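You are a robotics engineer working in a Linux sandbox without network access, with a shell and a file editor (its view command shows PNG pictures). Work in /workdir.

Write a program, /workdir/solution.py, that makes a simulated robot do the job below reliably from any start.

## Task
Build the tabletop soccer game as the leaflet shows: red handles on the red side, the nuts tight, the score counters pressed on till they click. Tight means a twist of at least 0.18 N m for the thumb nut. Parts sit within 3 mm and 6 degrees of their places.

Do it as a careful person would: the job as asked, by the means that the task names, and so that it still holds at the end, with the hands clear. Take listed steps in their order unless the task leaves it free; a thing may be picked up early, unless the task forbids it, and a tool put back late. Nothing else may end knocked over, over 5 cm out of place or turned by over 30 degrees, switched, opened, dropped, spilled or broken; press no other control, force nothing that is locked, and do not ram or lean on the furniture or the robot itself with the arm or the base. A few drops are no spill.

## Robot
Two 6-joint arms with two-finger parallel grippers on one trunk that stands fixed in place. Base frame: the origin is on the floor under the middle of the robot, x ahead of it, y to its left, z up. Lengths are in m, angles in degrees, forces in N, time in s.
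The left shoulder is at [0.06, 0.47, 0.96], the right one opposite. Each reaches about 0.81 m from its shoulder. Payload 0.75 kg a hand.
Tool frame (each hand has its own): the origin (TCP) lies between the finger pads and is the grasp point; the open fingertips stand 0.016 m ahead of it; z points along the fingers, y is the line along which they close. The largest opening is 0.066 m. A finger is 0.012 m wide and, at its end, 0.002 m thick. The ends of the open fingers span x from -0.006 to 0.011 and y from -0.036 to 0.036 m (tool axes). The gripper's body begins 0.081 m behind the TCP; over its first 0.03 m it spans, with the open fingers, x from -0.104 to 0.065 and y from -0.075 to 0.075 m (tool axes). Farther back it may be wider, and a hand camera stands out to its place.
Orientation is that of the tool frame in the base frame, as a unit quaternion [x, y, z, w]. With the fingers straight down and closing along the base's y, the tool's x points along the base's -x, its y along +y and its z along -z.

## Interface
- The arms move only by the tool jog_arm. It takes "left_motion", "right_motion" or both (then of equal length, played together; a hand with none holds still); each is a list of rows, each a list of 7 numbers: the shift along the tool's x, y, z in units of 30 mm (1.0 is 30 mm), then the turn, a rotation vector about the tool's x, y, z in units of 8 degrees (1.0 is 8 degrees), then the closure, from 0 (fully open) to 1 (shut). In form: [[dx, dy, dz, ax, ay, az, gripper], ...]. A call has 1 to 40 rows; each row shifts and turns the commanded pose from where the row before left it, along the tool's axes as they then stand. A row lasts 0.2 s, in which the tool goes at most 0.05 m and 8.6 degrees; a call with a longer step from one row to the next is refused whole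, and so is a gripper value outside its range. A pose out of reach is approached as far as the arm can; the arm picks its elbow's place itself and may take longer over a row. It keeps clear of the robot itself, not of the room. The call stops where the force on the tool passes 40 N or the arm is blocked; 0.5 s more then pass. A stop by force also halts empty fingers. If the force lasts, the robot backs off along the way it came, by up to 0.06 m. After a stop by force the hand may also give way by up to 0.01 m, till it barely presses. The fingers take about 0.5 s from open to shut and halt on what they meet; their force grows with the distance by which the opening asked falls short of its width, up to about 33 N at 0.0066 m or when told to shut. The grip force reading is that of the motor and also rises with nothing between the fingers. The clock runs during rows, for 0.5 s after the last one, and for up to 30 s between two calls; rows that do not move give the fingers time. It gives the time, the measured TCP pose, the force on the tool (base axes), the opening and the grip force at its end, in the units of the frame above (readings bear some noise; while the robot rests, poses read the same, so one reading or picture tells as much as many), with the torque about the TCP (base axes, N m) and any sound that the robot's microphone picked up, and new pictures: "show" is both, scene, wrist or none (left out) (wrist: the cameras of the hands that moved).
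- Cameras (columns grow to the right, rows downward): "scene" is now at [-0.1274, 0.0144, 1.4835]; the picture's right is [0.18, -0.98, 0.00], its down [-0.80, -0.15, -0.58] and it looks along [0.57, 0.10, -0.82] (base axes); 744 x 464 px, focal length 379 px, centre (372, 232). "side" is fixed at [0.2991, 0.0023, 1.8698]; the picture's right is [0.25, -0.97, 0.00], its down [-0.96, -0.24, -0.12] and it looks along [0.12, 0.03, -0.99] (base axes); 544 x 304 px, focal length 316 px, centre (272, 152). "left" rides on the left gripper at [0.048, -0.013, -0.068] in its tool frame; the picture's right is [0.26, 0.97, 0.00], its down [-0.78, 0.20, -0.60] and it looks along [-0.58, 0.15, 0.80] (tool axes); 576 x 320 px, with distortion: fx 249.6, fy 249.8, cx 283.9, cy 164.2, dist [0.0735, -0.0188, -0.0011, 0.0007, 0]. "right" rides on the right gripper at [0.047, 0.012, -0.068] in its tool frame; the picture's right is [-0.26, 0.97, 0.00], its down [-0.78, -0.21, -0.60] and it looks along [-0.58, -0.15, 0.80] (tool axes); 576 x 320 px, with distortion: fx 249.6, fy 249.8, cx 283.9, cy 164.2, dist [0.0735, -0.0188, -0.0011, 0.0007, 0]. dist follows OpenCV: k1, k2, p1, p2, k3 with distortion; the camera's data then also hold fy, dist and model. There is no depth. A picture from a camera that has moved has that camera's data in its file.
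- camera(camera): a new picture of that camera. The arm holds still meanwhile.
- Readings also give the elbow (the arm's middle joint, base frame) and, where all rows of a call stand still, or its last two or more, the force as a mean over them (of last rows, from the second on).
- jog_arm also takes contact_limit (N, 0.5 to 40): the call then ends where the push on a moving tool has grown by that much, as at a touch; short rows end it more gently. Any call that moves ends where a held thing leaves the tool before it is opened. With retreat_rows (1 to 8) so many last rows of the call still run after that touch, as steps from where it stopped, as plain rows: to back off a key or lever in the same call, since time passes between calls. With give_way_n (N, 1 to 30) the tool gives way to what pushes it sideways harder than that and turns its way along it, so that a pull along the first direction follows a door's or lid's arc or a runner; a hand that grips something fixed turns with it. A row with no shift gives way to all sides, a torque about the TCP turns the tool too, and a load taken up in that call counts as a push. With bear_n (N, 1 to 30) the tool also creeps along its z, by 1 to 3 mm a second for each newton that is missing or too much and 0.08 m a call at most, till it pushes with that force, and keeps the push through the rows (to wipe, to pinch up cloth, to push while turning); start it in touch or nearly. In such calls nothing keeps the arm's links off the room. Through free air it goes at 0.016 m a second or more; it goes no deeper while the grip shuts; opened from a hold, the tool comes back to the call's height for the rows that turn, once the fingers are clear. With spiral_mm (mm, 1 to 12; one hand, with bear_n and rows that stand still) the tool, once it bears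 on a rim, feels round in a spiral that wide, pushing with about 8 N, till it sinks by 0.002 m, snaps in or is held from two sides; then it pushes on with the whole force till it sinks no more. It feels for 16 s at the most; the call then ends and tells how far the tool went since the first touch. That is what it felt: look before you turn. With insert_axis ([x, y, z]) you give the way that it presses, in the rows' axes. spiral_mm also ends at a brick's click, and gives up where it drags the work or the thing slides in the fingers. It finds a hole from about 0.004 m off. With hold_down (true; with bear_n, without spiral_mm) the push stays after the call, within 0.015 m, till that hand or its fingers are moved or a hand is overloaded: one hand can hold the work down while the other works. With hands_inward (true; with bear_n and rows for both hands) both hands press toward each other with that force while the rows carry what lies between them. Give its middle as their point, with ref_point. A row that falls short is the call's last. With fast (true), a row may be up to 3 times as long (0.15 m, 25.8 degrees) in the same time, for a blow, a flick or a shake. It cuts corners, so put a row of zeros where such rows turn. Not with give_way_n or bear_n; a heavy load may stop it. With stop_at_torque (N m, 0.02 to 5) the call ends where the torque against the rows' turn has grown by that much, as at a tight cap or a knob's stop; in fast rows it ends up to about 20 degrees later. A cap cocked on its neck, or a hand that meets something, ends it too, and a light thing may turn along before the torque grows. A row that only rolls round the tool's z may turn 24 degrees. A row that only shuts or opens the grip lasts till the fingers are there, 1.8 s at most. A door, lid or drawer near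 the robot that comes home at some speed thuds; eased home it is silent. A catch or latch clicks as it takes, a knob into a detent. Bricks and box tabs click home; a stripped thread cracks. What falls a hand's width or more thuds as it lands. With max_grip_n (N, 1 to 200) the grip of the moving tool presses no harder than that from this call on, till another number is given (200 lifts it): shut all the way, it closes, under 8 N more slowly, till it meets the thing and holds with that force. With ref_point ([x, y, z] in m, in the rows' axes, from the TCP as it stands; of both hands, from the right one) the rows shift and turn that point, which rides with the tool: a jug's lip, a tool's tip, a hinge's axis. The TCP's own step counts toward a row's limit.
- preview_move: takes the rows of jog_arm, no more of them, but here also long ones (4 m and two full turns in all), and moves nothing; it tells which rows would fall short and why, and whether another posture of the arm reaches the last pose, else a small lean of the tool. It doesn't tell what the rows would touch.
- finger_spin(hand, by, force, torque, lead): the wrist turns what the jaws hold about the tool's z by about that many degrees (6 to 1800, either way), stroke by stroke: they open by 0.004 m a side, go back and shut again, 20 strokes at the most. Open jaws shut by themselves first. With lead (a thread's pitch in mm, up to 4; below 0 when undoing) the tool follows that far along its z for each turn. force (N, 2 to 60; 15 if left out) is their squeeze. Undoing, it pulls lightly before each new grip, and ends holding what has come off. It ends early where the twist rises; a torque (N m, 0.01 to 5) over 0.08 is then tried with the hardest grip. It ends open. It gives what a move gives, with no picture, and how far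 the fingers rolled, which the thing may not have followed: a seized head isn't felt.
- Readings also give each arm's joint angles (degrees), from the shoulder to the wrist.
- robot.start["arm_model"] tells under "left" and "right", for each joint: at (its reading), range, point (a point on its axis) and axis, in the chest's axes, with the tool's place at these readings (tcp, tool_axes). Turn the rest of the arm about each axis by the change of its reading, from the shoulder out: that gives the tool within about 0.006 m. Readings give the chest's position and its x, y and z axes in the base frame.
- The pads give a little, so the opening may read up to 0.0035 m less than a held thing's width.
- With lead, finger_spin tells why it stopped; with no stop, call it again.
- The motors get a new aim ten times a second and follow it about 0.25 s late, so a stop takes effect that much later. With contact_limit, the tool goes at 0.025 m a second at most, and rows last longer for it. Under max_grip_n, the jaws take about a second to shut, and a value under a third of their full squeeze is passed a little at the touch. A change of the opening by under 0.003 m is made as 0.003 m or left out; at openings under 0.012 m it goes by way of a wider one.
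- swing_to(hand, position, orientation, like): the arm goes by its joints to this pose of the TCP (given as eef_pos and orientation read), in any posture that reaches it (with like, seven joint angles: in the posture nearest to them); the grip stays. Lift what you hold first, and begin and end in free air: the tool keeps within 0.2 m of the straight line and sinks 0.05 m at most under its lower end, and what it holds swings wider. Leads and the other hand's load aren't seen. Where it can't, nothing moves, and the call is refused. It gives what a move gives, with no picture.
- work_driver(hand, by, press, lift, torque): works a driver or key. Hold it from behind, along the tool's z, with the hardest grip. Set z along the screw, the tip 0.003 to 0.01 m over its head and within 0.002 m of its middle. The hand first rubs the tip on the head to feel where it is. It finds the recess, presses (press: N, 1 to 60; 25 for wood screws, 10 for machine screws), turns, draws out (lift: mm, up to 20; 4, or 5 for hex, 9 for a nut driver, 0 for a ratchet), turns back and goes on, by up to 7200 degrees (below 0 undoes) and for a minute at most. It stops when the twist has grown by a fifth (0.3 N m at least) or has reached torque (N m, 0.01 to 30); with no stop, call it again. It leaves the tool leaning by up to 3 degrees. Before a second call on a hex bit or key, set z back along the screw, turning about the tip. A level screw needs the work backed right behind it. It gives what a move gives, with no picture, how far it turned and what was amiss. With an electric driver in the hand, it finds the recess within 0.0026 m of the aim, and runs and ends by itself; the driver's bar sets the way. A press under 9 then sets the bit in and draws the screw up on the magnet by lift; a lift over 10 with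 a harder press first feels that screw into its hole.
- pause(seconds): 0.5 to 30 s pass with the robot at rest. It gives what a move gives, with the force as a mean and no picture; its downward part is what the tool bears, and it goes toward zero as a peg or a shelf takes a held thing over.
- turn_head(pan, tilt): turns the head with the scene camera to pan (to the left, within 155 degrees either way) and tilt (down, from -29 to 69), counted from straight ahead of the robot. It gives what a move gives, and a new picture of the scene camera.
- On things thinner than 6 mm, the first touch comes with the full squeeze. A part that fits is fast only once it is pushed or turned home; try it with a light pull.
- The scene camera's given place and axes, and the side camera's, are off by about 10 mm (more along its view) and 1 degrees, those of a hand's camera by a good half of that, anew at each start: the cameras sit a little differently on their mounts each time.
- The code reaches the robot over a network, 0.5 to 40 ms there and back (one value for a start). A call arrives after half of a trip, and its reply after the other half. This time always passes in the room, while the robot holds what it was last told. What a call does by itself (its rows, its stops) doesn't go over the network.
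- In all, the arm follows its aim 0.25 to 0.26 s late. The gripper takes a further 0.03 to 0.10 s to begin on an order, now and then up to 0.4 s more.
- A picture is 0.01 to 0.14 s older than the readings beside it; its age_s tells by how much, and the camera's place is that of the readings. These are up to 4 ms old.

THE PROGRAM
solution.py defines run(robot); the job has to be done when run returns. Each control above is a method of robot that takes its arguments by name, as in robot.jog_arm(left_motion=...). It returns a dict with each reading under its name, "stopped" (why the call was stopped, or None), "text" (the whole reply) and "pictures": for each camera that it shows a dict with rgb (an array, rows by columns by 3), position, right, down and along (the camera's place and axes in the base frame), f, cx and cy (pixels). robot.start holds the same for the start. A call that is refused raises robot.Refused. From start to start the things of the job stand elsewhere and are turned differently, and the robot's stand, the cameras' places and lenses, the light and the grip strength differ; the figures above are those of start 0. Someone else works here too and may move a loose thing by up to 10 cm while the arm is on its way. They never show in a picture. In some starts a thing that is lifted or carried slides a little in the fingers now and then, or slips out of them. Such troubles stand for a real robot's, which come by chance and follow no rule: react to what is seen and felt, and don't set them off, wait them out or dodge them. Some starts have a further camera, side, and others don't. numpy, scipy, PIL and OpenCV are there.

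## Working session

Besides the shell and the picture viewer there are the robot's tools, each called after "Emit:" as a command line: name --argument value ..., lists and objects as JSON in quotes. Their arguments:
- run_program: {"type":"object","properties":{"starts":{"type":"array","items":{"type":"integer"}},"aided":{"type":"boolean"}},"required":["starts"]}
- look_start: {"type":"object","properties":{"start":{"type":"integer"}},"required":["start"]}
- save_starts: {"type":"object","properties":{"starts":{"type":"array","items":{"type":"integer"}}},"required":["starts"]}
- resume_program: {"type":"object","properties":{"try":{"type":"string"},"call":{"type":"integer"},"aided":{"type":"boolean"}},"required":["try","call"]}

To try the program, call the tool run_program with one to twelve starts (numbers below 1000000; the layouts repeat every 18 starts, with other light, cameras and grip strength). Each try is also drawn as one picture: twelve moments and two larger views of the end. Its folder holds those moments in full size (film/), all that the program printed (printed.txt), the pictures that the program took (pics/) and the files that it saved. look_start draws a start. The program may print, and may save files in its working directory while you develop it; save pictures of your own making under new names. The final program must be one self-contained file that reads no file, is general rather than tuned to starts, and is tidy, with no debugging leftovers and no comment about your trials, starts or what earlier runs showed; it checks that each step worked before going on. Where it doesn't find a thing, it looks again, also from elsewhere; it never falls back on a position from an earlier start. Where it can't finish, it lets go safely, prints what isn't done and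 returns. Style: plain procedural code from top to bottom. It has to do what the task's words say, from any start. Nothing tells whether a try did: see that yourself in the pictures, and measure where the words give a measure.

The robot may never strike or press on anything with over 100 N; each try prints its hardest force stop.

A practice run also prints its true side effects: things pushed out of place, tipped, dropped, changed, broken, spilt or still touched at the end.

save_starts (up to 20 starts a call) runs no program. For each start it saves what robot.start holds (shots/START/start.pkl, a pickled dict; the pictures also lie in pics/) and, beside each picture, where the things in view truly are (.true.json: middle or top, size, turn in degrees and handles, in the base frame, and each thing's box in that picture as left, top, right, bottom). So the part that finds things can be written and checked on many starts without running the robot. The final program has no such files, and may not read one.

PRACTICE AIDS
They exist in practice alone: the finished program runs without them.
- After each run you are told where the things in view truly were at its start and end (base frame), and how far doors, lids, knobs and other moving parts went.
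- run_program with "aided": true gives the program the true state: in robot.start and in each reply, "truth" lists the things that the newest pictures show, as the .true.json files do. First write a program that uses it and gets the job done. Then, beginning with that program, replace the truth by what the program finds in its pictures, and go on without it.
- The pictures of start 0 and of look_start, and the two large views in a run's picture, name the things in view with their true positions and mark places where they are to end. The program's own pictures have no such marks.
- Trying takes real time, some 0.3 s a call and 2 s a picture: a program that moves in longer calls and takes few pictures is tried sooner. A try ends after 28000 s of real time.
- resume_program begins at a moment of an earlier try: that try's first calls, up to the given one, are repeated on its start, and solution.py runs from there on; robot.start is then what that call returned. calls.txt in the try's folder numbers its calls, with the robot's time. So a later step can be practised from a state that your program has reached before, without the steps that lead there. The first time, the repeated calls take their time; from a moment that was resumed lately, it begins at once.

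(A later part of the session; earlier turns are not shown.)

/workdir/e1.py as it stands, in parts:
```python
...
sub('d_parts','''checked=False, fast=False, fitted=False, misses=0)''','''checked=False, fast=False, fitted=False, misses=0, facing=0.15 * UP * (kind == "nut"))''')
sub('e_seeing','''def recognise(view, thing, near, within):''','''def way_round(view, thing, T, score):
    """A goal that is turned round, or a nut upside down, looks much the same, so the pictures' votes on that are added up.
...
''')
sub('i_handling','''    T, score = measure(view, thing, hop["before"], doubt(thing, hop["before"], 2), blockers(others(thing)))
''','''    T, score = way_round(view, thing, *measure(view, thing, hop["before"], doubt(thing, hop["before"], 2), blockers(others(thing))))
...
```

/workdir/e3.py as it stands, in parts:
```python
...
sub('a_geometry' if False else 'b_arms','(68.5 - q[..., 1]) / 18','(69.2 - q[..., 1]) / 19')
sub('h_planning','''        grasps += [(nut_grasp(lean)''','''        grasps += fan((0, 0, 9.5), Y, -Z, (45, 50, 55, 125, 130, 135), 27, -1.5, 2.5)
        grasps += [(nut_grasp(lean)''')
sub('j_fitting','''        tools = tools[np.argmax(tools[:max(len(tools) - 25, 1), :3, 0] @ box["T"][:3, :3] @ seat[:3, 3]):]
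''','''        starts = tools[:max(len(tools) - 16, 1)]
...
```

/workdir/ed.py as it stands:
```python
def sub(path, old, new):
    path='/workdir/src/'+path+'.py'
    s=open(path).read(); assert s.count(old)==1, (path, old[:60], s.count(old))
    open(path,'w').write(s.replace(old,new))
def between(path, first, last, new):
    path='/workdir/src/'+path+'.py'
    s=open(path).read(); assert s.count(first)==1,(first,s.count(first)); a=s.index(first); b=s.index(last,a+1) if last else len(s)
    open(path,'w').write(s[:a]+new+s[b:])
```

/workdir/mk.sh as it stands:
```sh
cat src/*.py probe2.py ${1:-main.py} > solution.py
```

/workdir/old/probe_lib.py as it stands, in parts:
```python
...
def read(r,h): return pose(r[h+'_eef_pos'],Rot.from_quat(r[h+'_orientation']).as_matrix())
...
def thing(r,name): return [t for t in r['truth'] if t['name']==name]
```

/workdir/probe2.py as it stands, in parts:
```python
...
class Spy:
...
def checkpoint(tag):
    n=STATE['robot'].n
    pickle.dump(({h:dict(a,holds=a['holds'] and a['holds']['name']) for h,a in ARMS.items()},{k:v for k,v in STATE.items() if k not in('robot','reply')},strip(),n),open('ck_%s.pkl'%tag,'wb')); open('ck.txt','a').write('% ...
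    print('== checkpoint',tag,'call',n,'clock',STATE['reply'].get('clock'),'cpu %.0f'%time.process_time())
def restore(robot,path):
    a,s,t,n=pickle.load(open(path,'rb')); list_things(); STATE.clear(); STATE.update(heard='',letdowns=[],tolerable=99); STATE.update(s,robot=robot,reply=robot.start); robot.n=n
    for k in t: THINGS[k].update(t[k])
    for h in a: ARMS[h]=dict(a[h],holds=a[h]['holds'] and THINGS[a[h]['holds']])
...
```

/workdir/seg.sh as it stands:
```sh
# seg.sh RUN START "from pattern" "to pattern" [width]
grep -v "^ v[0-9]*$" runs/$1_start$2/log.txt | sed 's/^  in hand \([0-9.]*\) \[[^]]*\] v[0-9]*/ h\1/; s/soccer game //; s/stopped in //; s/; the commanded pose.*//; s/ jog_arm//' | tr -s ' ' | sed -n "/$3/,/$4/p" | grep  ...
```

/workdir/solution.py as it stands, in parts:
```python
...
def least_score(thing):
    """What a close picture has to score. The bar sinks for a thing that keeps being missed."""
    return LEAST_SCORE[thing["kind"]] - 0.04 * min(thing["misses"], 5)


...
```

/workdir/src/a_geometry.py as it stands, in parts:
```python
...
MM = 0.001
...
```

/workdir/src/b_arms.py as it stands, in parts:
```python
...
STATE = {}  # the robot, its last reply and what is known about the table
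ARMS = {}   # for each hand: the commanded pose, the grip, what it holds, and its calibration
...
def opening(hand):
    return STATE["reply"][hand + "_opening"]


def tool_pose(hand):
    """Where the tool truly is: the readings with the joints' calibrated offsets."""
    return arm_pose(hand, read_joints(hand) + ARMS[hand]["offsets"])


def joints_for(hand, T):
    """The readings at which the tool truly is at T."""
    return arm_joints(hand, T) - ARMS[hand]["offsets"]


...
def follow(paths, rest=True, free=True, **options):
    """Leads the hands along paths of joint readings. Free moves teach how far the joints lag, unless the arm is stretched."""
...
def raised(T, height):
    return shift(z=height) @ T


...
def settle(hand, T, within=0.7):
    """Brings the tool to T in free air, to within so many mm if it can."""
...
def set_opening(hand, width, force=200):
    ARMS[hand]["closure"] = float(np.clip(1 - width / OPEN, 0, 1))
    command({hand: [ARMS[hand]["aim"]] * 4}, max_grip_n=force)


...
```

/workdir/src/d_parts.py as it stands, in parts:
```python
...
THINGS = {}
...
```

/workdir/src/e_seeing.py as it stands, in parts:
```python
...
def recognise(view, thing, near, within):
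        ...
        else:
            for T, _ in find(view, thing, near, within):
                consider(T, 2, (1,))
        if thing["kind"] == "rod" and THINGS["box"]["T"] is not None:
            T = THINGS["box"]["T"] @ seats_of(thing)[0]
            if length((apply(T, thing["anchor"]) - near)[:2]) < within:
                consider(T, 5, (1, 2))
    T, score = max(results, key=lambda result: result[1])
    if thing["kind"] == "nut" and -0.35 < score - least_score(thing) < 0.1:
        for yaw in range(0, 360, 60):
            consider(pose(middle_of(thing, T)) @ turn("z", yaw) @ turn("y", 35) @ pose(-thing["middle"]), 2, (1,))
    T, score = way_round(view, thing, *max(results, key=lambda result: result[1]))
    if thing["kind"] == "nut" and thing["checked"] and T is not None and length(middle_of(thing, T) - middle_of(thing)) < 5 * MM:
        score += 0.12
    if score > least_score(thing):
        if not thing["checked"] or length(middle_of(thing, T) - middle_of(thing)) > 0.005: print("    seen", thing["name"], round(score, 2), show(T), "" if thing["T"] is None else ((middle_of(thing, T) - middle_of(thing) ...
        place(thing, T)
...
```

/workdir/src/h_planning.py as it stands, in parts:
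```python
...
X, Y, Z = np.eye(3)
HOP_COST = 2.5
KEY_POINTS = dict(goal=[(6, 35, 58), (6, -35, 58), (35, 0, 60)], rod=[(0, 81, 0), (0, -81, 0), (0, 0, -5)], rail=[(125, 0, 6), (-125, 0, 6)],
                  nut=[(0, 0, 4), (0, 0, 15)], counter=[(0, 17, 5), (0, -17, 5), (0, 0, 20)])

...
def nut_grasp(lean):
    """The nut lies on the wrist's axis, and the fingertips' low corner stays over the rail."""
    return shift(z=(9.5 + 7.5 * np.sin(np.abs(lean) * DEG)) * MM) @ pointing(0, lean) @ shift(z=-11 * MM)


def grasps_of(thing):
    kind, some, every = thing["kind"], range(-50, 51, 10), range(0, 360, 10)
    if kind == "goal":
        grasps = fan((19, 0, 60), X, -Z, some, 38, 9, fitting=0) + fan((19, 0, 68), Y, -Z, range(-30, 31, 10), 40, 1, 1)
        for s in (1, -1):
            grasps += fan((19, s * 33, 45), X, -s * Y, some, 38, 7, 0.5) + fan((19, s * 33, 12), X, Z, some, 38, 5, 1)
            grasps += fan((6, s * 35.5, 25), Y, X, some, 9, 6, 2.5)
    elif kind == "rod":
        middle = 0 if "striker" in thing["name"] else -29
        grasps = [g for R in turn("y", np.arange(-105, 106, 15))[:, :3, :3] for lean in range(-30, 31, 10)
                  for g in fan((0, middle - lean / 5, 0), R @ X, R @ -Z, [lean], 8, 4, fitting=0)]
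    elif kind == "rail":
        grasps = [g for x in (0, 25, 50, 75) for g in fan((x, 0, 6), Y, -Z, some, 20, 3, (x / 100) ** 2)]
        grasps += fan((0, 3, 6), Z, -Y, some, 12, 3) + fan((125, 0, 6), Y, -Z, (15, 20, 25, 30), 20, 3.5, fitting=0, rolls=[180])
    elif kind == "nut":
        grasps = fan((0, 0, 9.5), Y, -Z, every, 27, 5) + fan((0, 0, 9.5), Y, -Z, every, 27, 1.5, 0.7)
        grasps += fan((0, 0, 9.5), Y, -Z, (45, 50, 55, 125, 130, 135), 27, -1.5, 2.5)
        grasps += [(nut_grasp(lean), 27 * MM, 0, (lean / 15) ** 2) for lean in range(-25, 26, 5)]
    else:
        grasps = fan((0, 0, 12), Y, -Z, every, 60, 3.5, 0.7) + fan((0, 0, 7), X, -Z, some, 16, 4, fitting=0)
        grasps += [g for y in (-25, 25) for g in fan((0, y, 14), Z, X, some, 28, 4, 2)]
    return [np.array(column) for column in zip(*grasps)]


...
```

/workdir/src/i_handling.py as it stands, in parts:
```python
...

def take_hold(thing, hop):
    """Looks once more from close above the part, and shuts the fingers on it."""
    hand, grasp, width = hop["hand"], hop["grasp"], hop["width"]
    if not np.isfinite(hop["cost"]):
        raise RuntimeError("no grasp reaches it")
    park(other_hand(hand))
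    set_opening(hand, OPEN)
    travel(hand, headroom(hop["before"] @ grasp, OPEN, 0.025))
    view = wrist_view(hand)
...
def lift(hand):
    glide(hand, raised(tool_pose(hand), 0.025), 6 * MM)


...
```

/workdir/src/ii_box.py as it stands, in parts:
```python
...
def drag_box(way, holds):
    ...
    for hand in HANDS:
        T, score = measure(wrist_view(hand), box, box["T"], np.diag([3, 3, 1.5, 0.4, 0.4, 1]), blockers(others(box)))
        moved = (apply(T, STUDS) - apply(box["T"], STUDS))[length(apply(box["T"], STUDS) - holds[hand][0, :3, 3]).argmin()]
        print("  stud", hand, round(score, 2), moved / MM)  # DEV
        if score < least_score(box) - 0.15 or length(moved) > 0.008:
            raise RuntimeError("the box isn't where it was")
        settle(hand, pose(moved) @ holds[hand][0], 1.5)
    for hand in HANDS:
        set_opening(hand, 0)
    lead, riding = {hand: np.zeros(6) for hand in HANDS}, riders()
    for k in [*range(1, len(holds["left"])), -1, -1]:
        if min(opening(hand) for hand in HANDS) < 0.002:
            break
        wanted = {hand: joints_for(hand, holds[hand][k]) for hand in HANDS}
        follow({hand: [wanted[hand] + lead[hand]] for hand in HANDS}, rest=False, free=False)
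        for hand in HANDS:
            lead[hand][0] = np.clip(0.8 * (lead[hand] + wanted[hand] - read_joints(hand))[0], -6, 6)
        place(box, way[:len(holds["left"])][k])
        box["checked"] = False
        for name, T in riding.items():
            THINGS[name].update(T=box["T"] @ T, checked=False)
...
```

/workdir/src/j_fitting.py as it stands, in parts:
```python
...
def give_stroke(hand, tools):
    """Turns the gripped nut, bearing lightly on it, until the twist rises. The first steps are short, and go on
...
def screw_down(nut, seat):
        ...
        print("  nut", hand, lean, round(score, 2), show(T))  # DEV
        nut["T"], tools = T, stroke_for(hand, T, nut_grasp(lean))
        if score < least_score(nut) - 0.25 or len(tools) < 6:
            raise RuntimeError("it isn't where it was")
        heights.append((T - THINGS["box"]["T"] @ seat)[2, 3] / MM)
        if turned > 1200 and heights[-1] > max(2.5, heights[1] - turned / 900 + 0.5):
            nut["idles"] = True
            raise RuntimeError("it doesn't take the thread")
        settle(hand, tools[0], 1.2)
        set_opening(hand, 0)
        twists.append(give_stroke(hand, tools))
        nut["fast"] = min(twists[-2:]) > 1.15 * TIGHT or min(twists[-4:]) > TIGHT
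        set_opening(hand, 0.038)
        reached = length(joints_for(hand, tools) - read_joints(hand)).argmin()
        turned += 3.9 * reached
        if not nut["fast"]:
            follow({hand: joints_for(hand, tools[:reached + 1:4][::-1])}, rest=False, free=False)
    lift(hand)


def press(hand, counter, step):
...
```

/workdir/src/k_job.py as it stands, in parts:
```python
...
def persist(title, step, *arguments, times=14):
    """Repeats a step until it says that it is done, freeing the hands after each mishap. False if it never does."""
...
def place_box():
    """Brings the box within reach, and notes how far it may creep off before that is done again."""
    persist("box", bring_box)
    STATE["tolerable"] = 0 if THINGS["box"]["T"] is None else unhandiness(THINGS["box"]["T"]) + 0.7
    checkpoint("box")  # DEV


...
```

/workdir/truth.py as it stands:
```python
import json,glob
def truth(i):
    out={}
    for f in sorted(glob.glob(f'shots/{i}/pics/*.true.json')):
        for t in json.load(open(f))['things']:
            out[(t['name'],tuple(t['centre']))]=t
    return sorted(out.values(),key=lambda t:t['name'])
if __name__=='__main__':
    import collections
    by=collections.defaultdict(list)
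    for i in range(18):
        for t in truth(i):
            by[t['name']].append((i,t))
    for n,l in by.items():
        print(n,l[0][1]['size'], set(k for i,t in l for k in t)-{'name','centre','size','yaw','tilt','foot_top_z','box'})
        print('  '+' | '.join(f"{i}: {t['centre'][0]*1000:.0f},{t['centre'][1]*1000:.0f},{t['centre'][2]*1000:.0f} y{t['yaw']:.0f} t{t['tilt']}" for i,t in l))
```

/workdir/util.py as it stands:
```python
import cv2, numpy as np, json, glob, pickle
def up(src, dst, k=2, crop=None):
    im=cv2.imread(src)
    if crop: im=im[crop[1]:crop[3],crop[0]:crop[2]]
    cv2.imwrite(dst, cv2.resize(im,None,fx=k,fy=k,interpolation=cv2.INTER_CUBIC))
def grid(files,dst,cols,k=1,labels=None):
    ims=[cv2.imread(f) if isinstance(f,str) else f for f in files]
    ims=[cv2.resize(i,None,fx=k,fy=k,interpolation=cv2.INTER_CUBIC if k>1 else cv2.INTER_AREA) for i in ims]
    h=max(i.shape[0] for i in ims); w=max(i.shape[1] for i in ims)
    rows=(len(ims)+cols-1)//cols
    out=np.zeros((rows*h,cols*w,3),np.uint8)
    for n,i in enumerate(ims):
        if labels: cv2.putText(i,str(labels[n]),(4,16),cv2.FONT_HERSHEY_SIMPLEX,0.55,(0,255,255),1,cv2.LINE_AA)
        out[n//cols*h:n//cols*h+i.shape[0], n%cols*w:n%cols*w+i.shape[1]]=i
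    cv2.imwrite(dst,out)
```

```bash
cd /workdir && sh seg.sh 040 18 "checkpoint rail_" "checkpoint nut_1" 260 | grep -n "" | sed -n 1,200p | grep -v "TRUE.*\(rod\|goal\|rail\)" | sed -n 18,70p
```

```text
19:look rail 1 1.54 (605.6 52.1 817.2 yaw -104.6 tilt 6.4)
20: seen box 1.46 (523.4 78.1 739.9 yaw 72.7 tilt 0.2) [-1. 0. -0.]
21:seating rail 1: across 11.7 above 16.6
22:plan rail 1 right 4.2 1.0 27 30 w20 (600.8 54.0 808.0 yaw -107.3 tilt 0.0) True
23: hover 1.48 [ 0.3 0.3 -0.1 -0. 3.2 -0.7]
24: down [ 0.1 -0.5 0.9 -0.3 -0.1 -0.2] [5.1, 1.7, -0.9]
26: shut 0.0193 [-5.0, -4.1, 1.8]
27: TRUE 559 box [0.52 0.07 0.79] 71.0 1 moved 5
35: h1.49 box 1.31 [-2.4 -4.7 1. -0.5 -0.7 -1.3]
36: h1.4 box 1.33 [ 0.7 -0.3 -0. 0.1 0.1 -0.1]
37: feel 1.7/2 2.2/2 1.5/2 1.8/2 2.1/1 1.2/2 drift [0.3 0.4]
38: h1.44 box 1.47 [-0.3 -0.4 -0.2 0.4 0.3 -0.1]
39: try [-0. -0.] landed [ 1.2 0.5 -5.2] bias [0. 0. 0.] [-0.4 -0.1 0.1]
40: h1.45 box 1.48 [ 0.3 0.4 0.5 0.1 -0. -0.1]
41: feel 2.5/2 4.0/2 3.4/2 2.6/3 2.3/2 2.9/4 5.9/6 drift [ 0.4 -0.1]
42: home -0.8 [-0.7 0.3 1.1 0.8 -0.1 0.1]
44:look rail 1 1.64 (597.8 47.8 807.8 yaw -108.7 tilt 2.7)
45: seen box 1.48 (521.6 73.8 740.1 yaw 71.2 tilt 0.2) [ 0. 1. -1.]
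46:seating rail 1: across 1.1 above -0.3
47:== checkpoint rail_1 call 590 clock 1265.4 cpu 228
48:look nut 1 1.47 (481.6 -131.0 749.9 yaw -142.4 tilt 2.6)
49:seating nut 1: across 97.4 above -70.1
50:plan nut 1 right 0.1 0.0 3 0 w27 (404.6 -18.4 820.0 yaw -78.8 tilt 0.0) True
51: hover 1.27 [ 0.6 -0.3 -1.7 -2.1 -2.3 0.2]
52: down [-0.3 1. 1.9 0.2 -0.1 0.2] [1.9, 1.7, -1.8]
53: shut 0.026 [6.3, 5.4, 0.9]
54: h1.43 box 1.2 [ 0.1 -1.9 0.3 -0.3 -0.1 -0.1]
55: h1.26 box 1.27 [-0.3 -0. -0.4 0.1 -0. 0. ]
56: feel -0.2/1 1.0/2 1.3/2 0.7/4 2.1/9 drift [0.8 0.3]
57: h1.4 box 1.35 [ 0.6 -0. -0.5 0. -0. 0. ]
58: try [-2.4 -2.6] landed [-1.3 -2.6 0. ] bias [ 0.1 -0.1 -0.3] [-0.3 0.4 -0. ]
59: feel 0.3/1 1.4/2 2.9/7 drift [0.5 0.8]
60: h1.52 box 1.37 [-0. 0.1 -0.2 0. -0. -0. ]
61: try [0. 0.] landed [-0.3 0.2 -3. ] bias [ 0.1 -0.1 -0.3] [-1.4 1.3 0.1]
62: TRUE 628 thumb nut [ 0.4 -0.02 0.83] 40.0 0 moved 156
63: stroke 37 borne 0.00 -1 -2 2 -1 1 3 4 -2 -2 -2 -3 | 0.0258 [-0.7 0.7 1. -0.1 -0. 0.1]
64:look nut 1 1.61 (403.6 -19.4 823.7 yaw 40.2 tilt 2.4)
65: seen box 1.6 (521.6 74.4 739.7 yaw 71.0 tilt 0.2) [-0. 2. 0.]
66:look box 1.6 (521.6 74.4 739.7 yaw 71.0 tilt 0.2)
67:seating nut 1: across 2.2 above 3.6
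68: nut right 0 1.45 (403.1 -19.6 824.3 yaw 40.2 tilt 2.2)
72: TRUE 665 box [0.52 0.07 0.78] 72.0 0 moved 4
77: TRUE 668 thumb nut [ 0.4 -0.03 0.83] 170.0 0 moved 5
82: TRUE 672 box [0.51 0.07 0.79] 72.0 0 moved 4
83: stroke 80 borne 0.00 4 -3 -2 2 0 3 0 0 3 4 2 1 2 1 -1 | 0.0253 [ 2.4 -4.6 1. -0.2 -0.4 0.3]
84: TRUE 678 box [0.53 0.08 0.78] 76.0 0 moved 5
93: TRUE 678 thumb nut [ 0.42 -0.02 0.83] 64.0 0 moved 24
94: nut right 0 1.26 (427.2 -23.2 824.2 yaw 40.2 tilt 1.7)
103: TRUE 680 thumb nut [ 0.45 -0.03 0.83] 69.0 0 moved 28
104: stroke 80 borne -0.01 -1 -5 -2 -1 -1 -3 -4 -4 0 -4 -3 -7 -1 -6 -7 -4 -6 -4 -4 -2 -3 -4 | 0.0 [ 1.9 -2.3 -4.4 -0.2 -0.3 0.9]
105: TRUE 709 box [0.56 0.09 0.78] 84.0 0 moved 7
114: TRUE 709 thumb nut [ 0.47 -0.03 0.83] 45.0 0 moved 17
115: nut right 0 0.34 (411.4 -18.6 827.1 yaw 40.2 tilt 0.9)
```

```bash
cd /workdir && ls runs/040_start18 | grep -v view_ | head -40; sed -n '670,682p' runs/040_start18/calls.txt | cut -c1-300; sed -n '/stroke 80 borne 0.00 4/,/stroke 80 borne -0.01/p' runs/040_start18/log.txt | cut -c1-160 | head -30; cat vv.py
```

```text
calls.txt
ck.txt
ck_blue_goal.pkl
ck_blue_keeper_rod.pkl
ck_blue_striker_rod.pkl
ck_box.pkl
ck_cal.pkl
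ck_nut_1.pkl
ck_nut_2.pkl
ck_nut_3.pkl
ck_rail_1.pkl
ck_rail_2.pkl
ck_red_goal.pkl
ck_red_keeper_rod.pkl
ck_red_striker_rod.pkl
ck_stock.pkl
film
film.png
log.txt
pics
printed.txt
solution.py
670 1405.4 s jog_arm
671 1406.1 s jog_arm
672 1406.8 s jog_arm
673 1407.5 s jog_arm
674 1408.3 s jog_arm
675 1409.1 s jog_arm
676 1409.8 s jog_arm
677 1411.3 s jog_arm
678 1414.6 s jog_arm
679 1415.3 s jog_arm
680 1417.5 s jog_arm
681 1419.0 s jog_arm
682 1420.5 s jog_arm
    stroke 80 borne 0.00 4 -3 -2 2 0 3 0 0 3 4 2 1 2 1 -1 | 0.0253 [ 2.4 -4.6  1.  -0.2 -0.4  0.3]
   TRUE 678 soccer game box [0.53 0.08 0.78] 76.0 0 moved 5
   TRUE 678 red keeper rod [ 0.53 -0.02  0.79] 76.0 11 moved 18
   TRUE 678 blue striker rod [0.51 0.05 0.79] -104.0 2 moved 15
   TRUE 678 red striker rod [0.56 0.11 0.79] 76.0 11 moved 13
   TRUE 678 blue keeper rod [0.54 0.18 0.79] -105.0 11 moved 9
   TRUE 678 red goal [ 0.5  -0.06  0.79] 76.0 0 moved 20
   TRUE 678 top rail [0.46 0.1  0.81] 76.0 0 moved 12
   TRUE 678 blue goal [0.57 0.22 0.79] -104.0 0 moved 8
   TRUE 678 top rail [0.61 0.06 0.81] 76.0 0 moved 14
   TRUE 678 thumb nut [ 0.42 -0.02  0.83] 64.0 0 moved 24
 v150
  nut right 0 1.26 (427.2 -23.2 824.2 yaw 40.2 tilt 1.7)
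   TRUE 680 red keeper rod [ 0.56 -0.01  0.79] 81.0 11 moved 26
   TRUE 680 blue striker rod [0.53 0.05 0.79] -100.0 3 moved 21
   TRUE 680 red striker rod [0.58 0.11 0.79] 81.0 11 moved 17
   TRUE 680 blue keeper rod [0.55 0.18 0.79] -100.0 11 moved 10
   TRUE 680 red goal [ 0.53 -0.06  0.79] 81.0 0 moved 31
   TRUE 680 top rail [0.47 0.1  0.81] 81.0 0 moved 17
   TRUE 680 blue goal [0.58 0.22 0.79] -100.0 0 moved 9
   TRUE 680 top rail [0.63 0.07 0.81] 81.0 0 moved 22
   TRUE 680 thumb nut [ 0.45 -0.03  0.83] 69.0 0 moved 28
    stroke 80 borne -0.01 -1 -5 -2 -1 -1 -3 -4 -4 0 -4 -3 -7 -1 -6 -7 -4 -6 -4 -4 -2 -3 -4 | 0.0 [ 1.9 -2.3 -4.4 -0.2 -0.3  0.9]
from dev import *
list_things()
fs=[f for a in sys.argv[2:] for f in sorted(glob.glob('runs/%s*/view_%s*.pkl'%(sys.argv[1],a if not a.isdigit() else '%03d'%int(a))))]
ims=[]
for f in fs:
    v,items,st=load(f)
    its=[(THINGS[n]['model'],T) for n,T in items]
    im=draw(v,its,2,gamma=.75,blockers=its+[(THINGS[n]['model'],t['T']) for n,t in st.items() if t['fitted'] and t['T'] is not None and n not in dict(items)]); im=fitto(im,int(os.environ.get('W',640)),1000)
    cv2.putText(im,os.path.basename(f)[5:-4],(5,18),0,.6,(0,255,0),2); ims.append(im)
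grid(ims,'v/v.png',min(len(ims),int(os.environ.get('C',2))))
```

```bash
cd /workdir && python - <<'E'
from ed import *
sub('j_fitting','''        settle(hand, tools[0], 1.2)
        set_opening(hand, 0)
        twists.append(give_stroke(hand, tools))
''','''        settle(hand, tools[0], 1.2)
        grip(hand, NUT_WIDTH)
        twists.append(give_stroke(hand, tools))
''')
sub('j_fitting','''        if not nut["fast"]:
            follow({hand: joints_for(hand, tools[:reached + 1:4][::-1])}, rest=False, free=False)
    lift(hand)
''','''        if not nut["fast"]:
            way_back = np.vstack([tool_pose(hand)[None], tools[:reached + 1:4][::-1]])
            follow({hand: joints_for(hand, raised(way_back, 10 * MM))}, rest=False, free=False)
    lift(hand)
''')
sub('i_handling','''    set_opening(hand, 0)
    print("  shut", opening(hand), STATE["reply"][hand + "_ft_force"])  # DEV
    if abs(opening(hand) - width + 0.001) > 0.003:
        raise RuntimeError("the fingers haven't closed on it")
    ARMS''','''    grip(hand, width)
    print("  shut", opening(hand), STATE["reply"][hand + "_ft_force"])  # DEV
    ARMS''')
sub('i_handling','''def take_hold(thing, hop):''','''def grip(hand, width):
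    set_opening(hand, 0)
    if abs(opening(hand) - width + 0.001) > 0.003:
        raise RuntimeError("the fingers haven't closed on it")


def take_hold(thing, hop):''')
sub('h_planning','HOP_COST = 2.5\n','HOP_COST = 2.5\nNUT_WIDTH = 27 * MM\n')
sub('h_planning','(nut_grasp(lean), 27 * MM, 0,','(nut_grasp(lean), NUT_WIDTH, 0,')
E
grep -n "grip\b" src/*.py | grep -v '"grip"' | head -20; cat t_plan.py; cat dev.py | head -40; cat m_x.py; grep -h "stroke" runs/040_start*/log.txt | sed 's/.*| //' | awk '{print $1}' | sort | uniq -c
```

```text
src/b_arms.py:13:ARMS = {}   # for each hand: the commanded pose, the grip, what it holds, and its calibration
src/i_handling.py:22:def grip(hand, width):
src/i_handling.py:54:    grip(hand, width)
src/j_fitting.py:226:        grip(hand, NUT_WIDTH)
from dev import *
from truth import truth
import resource
ORDER=[n for s in STEPS for n in s]
def tilt(T): return round(np.degrees(np.arccos(min(1,-T[2,2]))))
def setup(i):
    world(i); STATE['letdowns']=[]
    for h in HANDS: ARMS[h]['offsets']=np.zeros(6)
    TR=truth(i)
    nuts=[np.array(t['centre']) for t in TR if t['name']=='thumb nut' and t['tilt']<5]
    tilted=[np.array(t['centre']) for t in TR if t['name']=='thumb nut' and t['tilt']>=5]
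    for k in range(4):
        t=THINGS['nut %d'%(k+1)]
        t['T']=pose(nuts[k]-[0,0,.0075]) if k<len(nuts) else None
    for n in ORDER:
        t=THINGS[n]
        if t['kind'] in('nut','rail') or t['T'] is None: continue
        c=[np.array(x['centre']) for x in TR if x['name']==n.replace('counter','score counter')]
        if not c: continue
        d=c[0]-middle_of(t)
        if length(d)>.02: t['T']=None; print('  (lost %s)'%n,end='')
        elif t['kind']!='rod': t['T']=pose(d)@t['T']
    for n in ('board','rack'): t=THINGS[n]; t['T']=levelled(t['T'])
    options=[(cost,way,*stud_holds(way)) for cost,way in box_ways()]
    if options: place(THINGS['box'],min(options,key=lambda o:o[0]+.3*o[2])[1][-1])
if __name__=='__main__':
  for i in map(int,sys.argv[1:]):
    setup(i); out=[]; t0=time.time()
    print(i,'box',show(THINGS['box']['T']),'studs',stud_distances(THINGS['box']['T']).min(0).round(3))
    for n in ORDER:
        t=THINGS[n]
        if t['T'] is None: continue
        s=''
        for hop in range(4):
            p=plan_hop(t)
            if not np.isfinite(p['cost']): s+=' FAIL %.3f'%min(length((middle_of(t)-shoulder(h))[:2]) for h in HANDS); t['T']=None; break
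            s+=' %s%d/%d'%(p['hand'][0].upper(),tilt(p['before']@p['grasp']),tilt(p['after']@p['grasp']))+('(%.1f)'%p['cost'] if hop==0 else '')+('!side' if t['kind']=='goal' and p['width']<.02 else '')
            t['T']=p['after']
            if p['last'] and t['kind']=='rod' and p['after'][2,2]<.95: s+=' spin%d'%np.degrees(np.arccos(p['after'][2,2])); continue
            if p['last']: t.update(fitted=True,seat=seating(t)[0]); break
            if t['kind']=='rail' and abs(t['T'][2,2])<.9: t['T']=shift(*t['T'][:2,3],t['T'][2,3]-.009)@turn('z',yaw_of(t['T']))
        out.append(''.join(w[0] for w in n.split())+s)
    print('   %.0fs'%(time.time()-t0),' | '.join(out),flush=True)
  print('rss',resource.getrusage(0).ru_maxrss//1024)
import glob,pickle,sys,time,os
from util import up,grid
for _f in sorted(glob.glob('/workdir/src/*.py')): exec(compile(open(_f).read(),_f,'exec'))
exec(open('/workdir/probe2.py').read())
if 'TABLE' not in globals(): TABLE=.74
def loadrun(run):
    L=pickle.load(open(glob.glob(f'/workdir/runs/{run:03d}_*/log.pkl')[0],'rb'))
    return L,lambda i:view_of(L[i][4]['pictures'][L[i][1]])
def draw(v,items,k=3,flip=True,crop=None,gamma=1,blockers=()):
    im=cv2.resize((255*(v['rgb'][:,:,::-1]/255)**gamma).astype(np.uint8),None,fx=k,fy=k,interpolation=cv2.INTER_CUBIC)
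    eye=inverse(v['T']); allp=[]
    for m,T in items:
        p,n,_,_=outline(v,m,eye@T,[(a,eye@b) for a,b in blockers],4000)
        if not len(p): continue
        uv=project(v,apply(eye@T,p)); allp.append(uv)
        for p in (uv+.5)*k-.5: cv2.circle(im,tuple(int(x*16) for x in p),10,(255,0,255),-1,cv2.LINE_AA,4)
    if crop=='auto':
        uv=np.vstack(allp); a=np.maximum(uv.min(0)-15,0).astype(int); b=(uv.max(0)+15).astype(int)
        im=im[int(a[1]*k):int(b[1]*k),int(a[0]*k):int(b[0]*k)]; crop=None
    if flip: im=im[::-1,::-1].copy()
    if crop: im=im[int(crop[1]*k):int(crop[3]*k),int(crop[0]*k):int(crop[2]*k)].copy()
    return im.copy()
def fitto(im,w,h):
    s=min(w/im.shape[1],h/im.shape[0]); return cv2.resize(im,None,fx=s,fy=s,interpolation=cv2.INTER_AREA if s<1 else cv2.INTER_CUBIC)
def readpose(r,h): return pose(r[h+'_eef_pos'],Rotation.from_quat(r[h+'_orientation']).as_matrix())
def jointsof(r,h): return np.array(r[h+'_joint angles'])[[0,1,3,4,5,6]]*([1]*6 if h=='right' else [-1,1,1,-1,1,-1])
def wedge(w,s,back=-55):
    k=(16-back)/36
    return np.array([[-5,0,16],[5,0,16],[-5,1.53,16],[5,1.53,16]]+[[x,y,back] for x in (-5-12.4*k,5+7.5*k) for y in (3.45*k,1.53+15.77*k)])*[1,s,1]+[0,s*w*500,0]
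def hidefingers(v,G,w,grow=5):
    m=np.zeros(v['hidden'].shape,np.uint8)
    for s in (1,-1):
        cv2.fillConvexPoly(m,cv2.convexHull(project(v,apply(inverse(G),wedge(w,s)*MM)).round().astype(np.int32)),1)
    v['hidden']=v['hidden']|(cv2.dilate(m,np.ones((grow,grow)))>0)
def world(i):
    s,t=pickle.load(open('/workdir/cache/w%d.pkl'%i,'rb')); list_things(); STATE.clear(); STATE.update(s)
    for n in t: THINGS[n]['T']=t[n]
    a=pickle.load(open('/workdir/runs/012_start0/ck_cal.pkl','rb'))[0]
    for h in HANDS: ARMS[h]=a[h]
def topview(k=1):
_seats=seats_of
def seats_of(t): return [s for s in _seats(t) if s[1,3]>0] if t['kind'] in('rail','nut') else _seats(t)
_wv=wrist_view
def wrist_view(hand):
    v=_wv(hand); p=v['tool'][:3,3]
    L=[(t['name'][:9],t['centre'],t['yaw'],t['tilt']) for t in STATE['reply'].get('truth',[]) if t['name']=='soccer game box' or (t['name']=='thumb nut' and length(np.array(t['centre'])-p)<0.05)]
    if len(L)>1: print('      TRUE',L,'j6 %.1f'%read_joints(hand)[5])
    return v
_t=tighten
def tighten(hand,tools):
    ok=_t(hand,tools)
    if ok and not STATE.get('over'):
        STATE['over']=True
        checkpoint('tight'); wrist_view(hand)
        k=length(joints_for(hand, tools) - read_joints(hand)).argmin()
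        for T in tools[k+1:k+16]:
            swing(hand,np.array([T])); a=twist(hand); swing(hand,np.array([T]*4)); print('   over %.2f %.2f'%(a,twist(hand)),opening(hand)); wrist_view(hand)
    return ok
def run(robot):
    robot = Spy(robot)
    restore(robot,'/workdir/runs/035_start9/ck_box.pkl')
    for n in ('rail 2','nut 1','nut 4'):
        persist(n,advance,THINGS[n],times=5); checkpoint(n.replace(' ','_'))
    persist("hands", clear_hands, times=4)
      1 0.0
     18 0.025
     70 0.0251
     72 0.0252
     62 0.0253
     49 0.0254
     31 0.0255
     33 0.0256
     71 0.0257
     92 0.0258
      7 0.0259
      3 0.026
      1 0.0262
```

```bash
cd /workdir && sed -i 's/def grip(hand, width)/def shut_on(hand, width)/; s/^    grip(hand, width)/    shut_on(hand, width)/' src/i_handling.py && sed -i 's/        grip(hand, NUT_WIDTH)/        shut_on(hand, NUT_WIDTH)/' src/j_fitting.py && sed -i 's/options=\[(cost,way,\*stud_holds(way)) for cost,way in box_ways()\]/STATE["tolerable"]=99; options=[(cost,way,*box_holds(way)) for cost,way in box_ways(others(THINGS["box"]))]/' t_plan.py && timeout 500 python t_fake.py 5 2>&1 | grep -v "^ *\(feel\|try\|box\|in hand\|hover\|down\|shut\|nut \|stroke\|press\|centre\|home\|goal\)" | cut -c1-150 | tail -50
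```

```text
look nut 1 1.8 (446.0 275.0 820.0 yaw -98.7 tilt 0.0)
look box 1.8 (365.0 150.0 740.0 yaw -90.0 tilt 0.0)
seating nut 1: across 0.0 above -0.0
==  nut_1 1535 2017 cpu 43
look red counter 1.8 (402.2 -199.0 755.6 yaw -38.6 tilt 88.2)
seating red counter: across 514.3 above -77.8
plan red counter right 5.1 0.0 38 50 w60 (446.0 96.0 820.0 yaw -150.0 tilt 0.0) False
  set down 0.2
look red counter 1.8 (446.0 96.0 820.0 yaw -150.0 tilt 0.0)
look box 1.8 (365.0 150.0 740.0 yaw -90.0 tilt 0.0)
seating red counter: across 224.7 above 6.0
plan red counter left -0.0 -0.0 0 0 w16 (365.0 294.0 814.0 yaw 90.0 tilt 0.0) True
look red counter 1.8 (365.0 294.0 814.0 yaw 90.0 tilt 0.0)
look box 1.8 (365.0 150.0 740.0 yaw -90.0 tilt 0.0)
seating red counter: across 0.0 above 0.0
==  red_counter 1602 2136 cpu 46
look blue counter 1.8 (297.1 -153.7 758.4 yaw -79.1 tilt 99.9)
seating blue counter: across 169.9 above -79.0
plan blue counter right 9.0 0.0 10 0 w60 (331.0 -107.9 756.0 yaw 91.1 tilt 90.0) False
  set down 0.0
look blue counter 1.8 (331.0 -107.9 756.0 yaw 91.1 tilt 90.0)
look box 1.8 (365.0 150.0 740.0 yaw -90.0 tilt 0.0)
seating blue counter: across 133.4 above -78.0
plan blue counter right 5.3 0.0 40 50 w60 (446.0 96.0 820.0 yaw 30.0 tilt 0.0) False
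  set down 0.2
look blue counter 1.8 (446.0 96.0 820.0 yaw 30.0 tilt 0.0)
look box 1.8 (365.0 150.0 740.0 yaw -90.0 tilt 0.0)
seating blue counter: across 130.4 above 6.0
plan blue counter left 0.0 -0.0 0 0 w16 (365.0 6.0 814.0 yaw -90.0 tilt 0.0) True
look blue counter 1.8 (365.0 6.0 814.0 yaw -90.0 tilt 0.0)
look box 1.8 (365.0 150.0 740.0 yaw -90.0 tilt 0.0)
seating blue counter: across 0.0 above 0.0
==  blue_counter 1697 2310 cpu 50
look red keeper rod 1.8 (373.0 245.0 796.0 yaw -90.0 tilt 0.0)
seating red keeper rod: across 8.0 above 0.0
plan adjust red keeper rod left 0.0 0 0 (365.0 245.0 796.0 yaw -90.0 tilt 0.0)
look red keeper rod 1.8 (365.0 245.0 796.0 yaw -90.0 tilt 0.0)
look box 1.8 (365.0 150.0 740.0 yaw -90.0 tilt 0.0)
seating red keeper rod: across 0.0 above 0.0
==  red_keeper_rod 1719 2352 cpu 52
look blue keeper rod 1.8 (365.0 55.0 796.0 yaw 90.0 tilt 0.0)
seating blue keeper rod: across 0.0 above 0.0
==  blue_keeper_rod 1722 2358 cpu 52
look red striker rod 1.8 (365.0 118.0 796.0 yaw -90.0 tilt 0.0)
seating red striker rod: across 0.0 above 0.0
==  red_striker_rod 1725 2363 cpu 52
look blue striker rod 1.8 (365.0 182.0 796.0 yaw 90.0 tilt 0.0)
seating blue striker rod: across 0.0 above 0.0
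==  blue_striker_rod 1728 2368 cpu 53
['box', 'board', 'rack'] 202
```

```bash
cd /workdir && cat > m_x.py <<'E'
def run(robot):
    robot = Spy(robot)
    restore(robot,'/workdir/runs/040_start18/ck_rail_1.pkl')
    THINGS['box']['checked']=False
    place_box()
    for n in ('nut 1',):
        persist(n,advance,THINGS[n],times=5); checkpoint(n.replace(' ','_'))
    persist("hands", clear_hands, times=4)
E
sh mk.sh m_x.py; grep checkpoint runs/040_start18/log.txt
```

```text
== checkpoint cal call 40 clock 130.7 cpu 37
== checkpoint stock call 92 clock 332.0 cpu 105
== checkpoint box call 153 clock 436.5 cpu 113
== checkpoint red_goal call 219 clock 539.1 cpu 126
== checkpoint blue_goal call 308 clock 691.7 cpu 142
== checkpoint blue_keeper_rod call 344 clock 762.3 cpu 153
== checkpoint red_keeper_rod call 389 clock 862.4 cpu 169
== checkpoint blue_striker_rod call 429 clock 949.0 cpu 182
== checkpoint red_striker_rod call 469 clock 1034.7 cpu 201
== checkpoint rail_2 call 512 clock 1119.5 cpu 213
== checkpoint rail_1 call 590 clock 1265.4 cpu 228
== checkpoint nut_1 call 1141 clock 2249.6 cpu 336
== checkpoint nut_2 call 1464 clock 2668.4 cpu 370
== checkpoint nut_3 call 2041 clock 3431.8 cpu 397
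```

Emit:
resume_program --try "040_start18" --call 590 --aided true

```text
start 18: the program ran to its end; ended at 2132 s after 573 calls; force stops 0; side effects: none; picture: runs/041_start18/film.png
truly, at the start (base frame, m): soccer game box middle [0.532, 0.03, 0.784], turned 1.0 degrees; red keeper rod middle [0.502, 0.374, 0.787], turned -88.0 degrees; blue striker rod middle [0.499, 0.48, 0.787], turned -88.0 degrees; red striker rod middle [0.503, 0.318, 0.787], turned -88.0 degrees; blue keeper rod middle [0.501, 0.425, 0.787], turned -88.0 degrees; red goal middle [0.631, -0.212, 0.783], turned 84.0 degrees; top rail middle [0.532, -0.301, 0.762], turned 1.0 degrees; blue goal middle [0.525, -0.227, 0.783], turned -89.0 degrees; top rail middle [0.533, -0.355, 0.762], turned 1.0 degrees; red score counter middle [0.359, -0.136, 0.753], turned -179.0 degrees; thumb nut middle [0.704, -0.211, 0.751], turned -79.0 degrees; thumb nut middle [0.605, -0.149, 0.755], turned -89.0 degrees; blue score counter middle [0.411, -0.125, 0.756], turned 127.0 degrees; thumb nut middle [0.545, -0.15, 0.755], turned -89.0 degrees; thumb nut middle [0.478, -0.13, 0.755], turned 53.0 degrees; soccer parts board middle [0.532, -0.253, 0.748], turned -89.0 degrees
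truly, at the end (base frame, m): soccer game box middle [0.422, 0.062, 0.784], turned 90.0 degrees; red keeper rod middle [0.445, -0.03, 0.785], turned 90.0 degrees; blue striker rod middle [0.404, 0.029, 0.785], turned -90.0 degrees; red striker rod middle [0.449, 0.096, 0.785], turned 89.0 degrees; blue keeper rod middle [0.413, 0.16, 0.785], turned -91.0 degrees; red goal middle [0.42, -0.082, 0.785], turned 90.0 degrees; top rail middle [0.34, 0.062, 0.814], turned 90.0 degrees; blue goal middle [0.423, 0.206, 0.785], turned -91.0 degrees; top rail middle [0.502, 0.061, 0.814], turned 90.0 degrees; red score counter middle [0.409, -0.189, 0.756], turned 116.0 degrees; thumb nut middle [0.704, -0.211, 0.751], turned -79.0 degrees; thumb nut middle [0.605, -0.149, 0.755], turned -89.0 degrees; blue score counter middle [0.404, -0.259, 0.756], turned 115.0 degrees; thumb nut middle [0.545, -0.15, 0.755], turned -89.0 degrees; thumb nut middle [0.34, -0.062, 0.827], turned -155.0 degrees; rod rack middle [0.505, 0.399, 0.772], turned -88.0 degrees
```

```bash
cd /workdir; sh seg.sh 041 18 "look" "checkpoint nut_1" 170 | grep -v "TRUE.*\(rod\|goal\|rail\)" | grep -v "^ *\(feel\|h1\)" | head -150
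```

```text
look box 1.61 (521.5 73.5 739.6 yaw 71.1 tilt 0.2)
drag to (423.0 90.0 740.0 yaw 90.0 tilt 0.0) 31 reach 0.622 ['blue counter']
look blue counter 1.17 (429.8 -122.9 756.4 yaw -59.3 tilt 93.3)
aside blue counter right 1.3 10 0 w60 (421.6 -255.9 755.7 yaw -17.8 tilt 90.0)
 hover 0.93 [-0.2 -0.3 -0.8 1.5 -0.5 0.7]
 down [-0.7 -0.3 0.1 -0.3 0.1 0.2] [-3.6, -4.5, -0.4]
 shut 0.0593 [-2.5, -1.5, 0.2]
 h0.99 feel -0.3/1 -0.8/2 0.1/2 0.7/4 2.0/11 drift [ 1.8 -0.1]
 set down 4.2
 TRUE 617 blue score counter [ 0.4 -0.26 0.76] 116.0 90 moved 134
look box 1.6 (521.7 73.5 739.5 yaw 71.1 tilt 0.2)
drag to (448.0 80.0 740.0 yaw 82.0 tilt 0.0) 31 reach 0.613 []
 stud left 1.4 [-0.61 -0.12 -1.64]
 stud right 1.15 [-1.37 0.17 1.22]
 TRUE 642 box [0.51 0.07 0.78] 72.0 0 moved 6
 TRUE 644 box [0.51 0.07 0.78] 73.0 0 moved 4
 TRUE 646 box [0.5 0.07 0.78] 74.0 0 moved 4
 TRUE 648 box [0.5 0.07 0.78] 75.0 0 moved 7
 TRUE 650 box [0.49 0.08 0.78] 75.0 0 moved 4
 TRUE 652 box [0.49 0.08 0.78] 76.0 0 moved 5
 TRUE 654 box [0.48 0.08 0.78] 77.0 0 moved 4
 TRUE 655 box [0.48 0.08 0.78] 77.0 0 moved 4
 TRUE 658 box [0.47 0.08 0.78] 78.0 0 moved 6
 TRUE 660 box [0.47 0.08 0.78] 79.0 0 moved 5
 TRUE 661 box [0.46 0.08 0.78] 79.0 0 moved 4
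 TRUE 663 box [0.46 0.08 0.78] 80.0 0 moved 4
 TRUE 665 box [0.46 0.08 0.78] 81.0 0 moved 4
 TRUE 667 box [0.45 0.08 0.78] 81.0 0 moved 7
 seen box 1.42 (451.9 79.7 740.1 yaw 81.3 tilt 0.1) [ 4. -0. 0.]
look box 1.42 (451.9 79.7 740.1 yaw 81.3 tilt 0.1)
drag to (423.0 60.0 740.0 yaw 90.0 tilt 0.0) 31 reach 0.601 ['red counter', 'nut 1']
look red counter 1.08 (352.4 -127.2 751.1 yaw 0.3 tilt 82.9)
aside red counter right 1.3 9 0 w60 (414.5 -173.9 755.5 yaw 52.4 tilt 90.0)
 hover 0.95 [-1.2 -0.3 -1.1 0.9 -1.7 -0.3]
 down [ 0.4 -0.2 0.8 0.1 -0.1 -0.2] [-0.4, -2.0, -0.3]
 shut 0.0593 [-1.5, 0.0, -0.1]
 h0.85 feel 1.6/2 2.2/2 2.6/3 1.9/1 2.1/5 3.6/7 drift [ 0.4 -0. ]
 set down 4.0
 TRUE 706 red score counter [ 0.41 -0.19 0.76] 119.0 90 moved 73
look box 1.35 (451.4 80.5 740.0 yaw 81.3 tilt 0.2)
drag to (423.0 60.0 740.0 yaw 90.0 tilt 0.0) 31 reach 0.601 ['nut 1']
look nut 1 1.78 (482.5 -130.6 748.5 yaw 52.4 tilt 1.3)
aside nut 1 right 0.0 1 0 w27 (517.1 -202.7 748.0 yaw -68.7 tilt 0.0)
 hover 1.39 [-0.7 -0.3 -0.4 -1.8 -4.4 0. ]
 down [ 3.8 -0.2 3.9 0.2 -0.3 -0.8] [-0.6, -2.9, 0.3]
 shut 0.0258 [1.5, 0.2, 1.8]
 set down 4.5
 TRUE 737 thumb nut [ 0.51 -0.2 0.76] 171.0 0 moved 60
look box 1.4 (451.2 80.1 740.6 yaw 81.4 tilt 0.1)
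drag to (423.0 60.0 740.0 yaw 90.0 tilt 0.0) 31 reach 0.601 []
 stud left 1.52 [-0.27 -0.72 -0.02]
 stud right 1.33 [-0.03 -0.7 -1.85]
 TRUE 760 box [0.45 0.08 0.78] 82.0 0 moved 4
 TRUE 764 box [0.44 0.08 0.78] 84.0 0 moved 4
 TRUE 768 box [0.44 0.07 0.78] 85.0 0 moved 5
 TRUE 772 box [0.43 0.07 0.78] 86.0 0 moved 5
 TRUE 777 box [0.43 0.07 0.78] 87.0 0 moved 5
 TRUE 782 box [0.42 0.06 0.78] 89.0 0 moved 5
 seen box 1.33 (426.3 62.4 739.9 yaw 89.5 tilt 0.0) [ 3. 2. -0.]
look box 1.33 (426.3 62.4 739.9 yaw 89.5 tilt 0.0)
== checkpoint box call 795 clock 1655.7 cpu 44
look nut 1 1.73 (517.5 -201.2 749.8 yaw -68.8 tilt 2.2)
 way round nut 4 1.23 1.16 True
seating nut 1: across 138.4 above -70.2
plan nut 1 right 0.0 0.0 2 0 w27 (344.2 -61.9 820.0 yaw -60.5 tilt 0.0) True
 hover 1.48 [-0.2 -0.1 -1.8 -0.6 0.3 0. ]
 down [-0.6 0.1 -0.7 -0.2 0.4 -0. ] [2.1, 2.4, 0.4]
 shut 0.0258 [1.5, 2.4, -1.1]
 try [-2.7 -2.3] landed [-1.9 0.1 0. ] bias [-0.2 0.2 0.7] [-3.3 2.1 -0.1]
 try [0. 0.] landed [ 0.4 -1.9 0. ] bias [-0.3 0.4 1.1] [-0.1 0. 0.1]
 try [0. 0.] landed [-1.7 -0.2 0. ] bias [-0.3 0.4 1.1] [ 2.7 -2.6 0.2]
 try [0. 0.] landed [ 0.3 -0.5 -3.2] bias [-0.3 0.4 1.1] [-2.2 1.4 0. ]
 TRUE 847 thumb nut [ 0.34 -0.06 0.83] -125.0 0 moved 172
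 TRUE 852 box [0.42 0.06 0.78] 90.0 0 moved 4
 stroke 40 borne 0.01 2 1 -2 4 -1 1 3 1 2 -2 -4 -2 | 0.026 [-1.1 -0.2 0.8 0.1 0. 0.4]
look nut 1 1.89 (342.9 -62.4 825.5 yaw 55.5 tilt 3.6)
 seen box 1.37 (426.2 61.6 739.7 yaw 89.3 tilt 0.2) [-1. 0. 1.]
seating nut 1: across 1.0 above 6.3
 nut right 0 1.52 (342.9 -62.6 825.3 yaw 55.5 tilt 3.0)
 stroke 80 borne 0.00 -1 2 0 -1 -1 2 -1 -2 1 0 0 -1 2 2 3 1 2 -2 5 4 -3 -3 | 0.0253 [ 0.1 0.2 -0.3 0.1 -0.3 0.8]
 nut right 0 1.52 (342.7 -62.4 823.9 yaw 55.5 tilt 1.8)
 stroke 80 borne 0.00 -4 -1 2 3 1 -1 -2 2 5 -1 2 1 6 4 4 0 -3 -3 -1 2 -2 2 | 0.0251 [-0.4 0.8 0.2 -0.2 -0.3 0.9]
 nut right 0 1.51 (342.7 -62.8 823.1 yaw 55.5 tilt 1.5)
 stroke 80 borne 0.00 -1 0 -3 2 1 3 0 -1 1 -3 -4 -2 -3 1 -2 -2 -3 2 3 0 2 0 | 0.0255 [ 0.8 -0.2 -0.1 0.2 -0.5 0.4]
 nut right 0 1.47 (342.9 -63.1 822.1 yaw 55.5 tilt 1.5)
 stroke 80 borne 0.00 0 0 4 -5 0 0 0 -2 -1 -5 0 -5 -3 -3 -3 1 -4 -6 1 3 5 -2 | 0.0258 [ 1.3 -0.8 -0. 0.1 -0.3 0.1]
 nut right 0 1.5 (343.4 -63.4 821.4 yaw 55.5 tilt 1.3)
 TRUE 1000 thumb nut [ 0.34 -0.06 0.83] -122.0 0 moved 4
 stroke 80 borne 0.00 -5 1 0 -1 0 6 1 0 -1 0 0 -2 2 -1 -2 -1 -3 2 1 2 1 3 | 0.0258 [ 1.1 -0.4 -0.3 0. 0.1 0.4]
 nut right 0 1.49 (343.4 -63.2 820.7 yaw 55.5 tilt 1.0)
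 stroke 80 borne -0.01 -2 -1 -1 -5 0 2 1 3 3 -1 4 -1 1 2 1 3 -1 -4 -1 -2 1 -5 | 0.0251 [ 0.6 -0.3 0.2 -0. -0.1 0.3]
 nut right 0 1.36 (343.0 -62.8 819.4 yaw 55.5 tilt 0.4)
 stroke 80 borne -0.03 -5 -3 -3 -1 -2 -5 1 2 0 -3 3 -2 2 14 | 0.0253 [-1.1 -0.4 0.1 -0.1 0.3 1. ]
 nut right 0 1.44 (343.2 -62.0 819.1 yaw 55.5 tilt 0.9)
 stroke 80 borne 0.28 16 18 23 28 31 | 0.0251 [-0.2 -0.1 0.9 0. -0.1 1.7]
 nut right 0 1.4 (342.8 -61.9 819.3 yaw 55.5 tilt 0.9)
 stroke 80 borne 0.35 21 15 5 20 35 38 | 0.0253 [-0.9 -0.1 0.6 0. 0. 2. ]
look nut 1 1.43 (340.1 -56.2 821.6 yaw -60.0 tilt 28.8)
 seen box 1.38 (426.3 62.0 739.8 yaw 89.4 tilt 0.3) [ 0. 1. -0.]
seating nut 1: across 4.7 above 1.2
 nut right 0 0.94 (338.8 -59.8 820.2 yaw -60.1 tilt 28.7)
nut 1: it isn't where it was
look nut 1 1.68 (343.7 -62.5 819.3 yaw -157.6 tilt 3.4)
 seen box 1.43 (426.3 63.0 740.1 yaw 89.4 tilt 0.0) [-0. 1. 0.]
look box 1.43 (426.3 63.0 740.1 yaw 89.4 tilt 0.0)
seating nut 1: across 1.5 above -0.8
 nut right 0 1.4 (343.4 -62.5 819.3 yaw -157.6 tilt 1.6)
 stroke 80 borne 0.34 25 22 14 8 23 34 39 | 0.0253 [ 0.1 -0.4 0.3 0. -0.1 2. ]
 nut right 0 1.38 (343.1 -62.8 819.0 yaw -157.6 tilt 1.5)
 stroke 80 borne 0.32 22 22 19 10 12 32 44 | 0.0253 [-1.2 0.1 -0.7 0.3 -0.3 1.9]
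 way round nut 1 1.47 1.41 True
look nut 1 1.59 (344.0 -62.8 821.4 yaw 127.9 tilt 0.6)
 seen box 1.53 (426.6 61.6 739.7 yaw 89.3 tilt 0.1) [ 0. -1. -0.]
seating nut 1: across 0.7 above 1.5
== checkpoint nut_1 call 1155 clock 2113.3 cpu 77
```

```bash
cd /workdir && python - <<'E'
from ed import *
sub('e_seeing','''    if thing["kind"] == "nut" and -0.35 < score - least_score(thing) < 0.1:''','''    if thing["kind"] == "nut" and not thing["fast"] and -0.35 < score - least_score(thing) < 0.1:''')
E
cp -r src old/src_042; sh mk.sh m_0.py; python -c "import ast;ast.parse(open('solution.py').read())"; df -h /workdir | tail -1; free -m | head -2
```

```text
/dev/vda        252G  5.7G   76G   7% /
               total        used        free      shared  buff/cache   available
Mem:            3984         418        3547          13         285        3566
```

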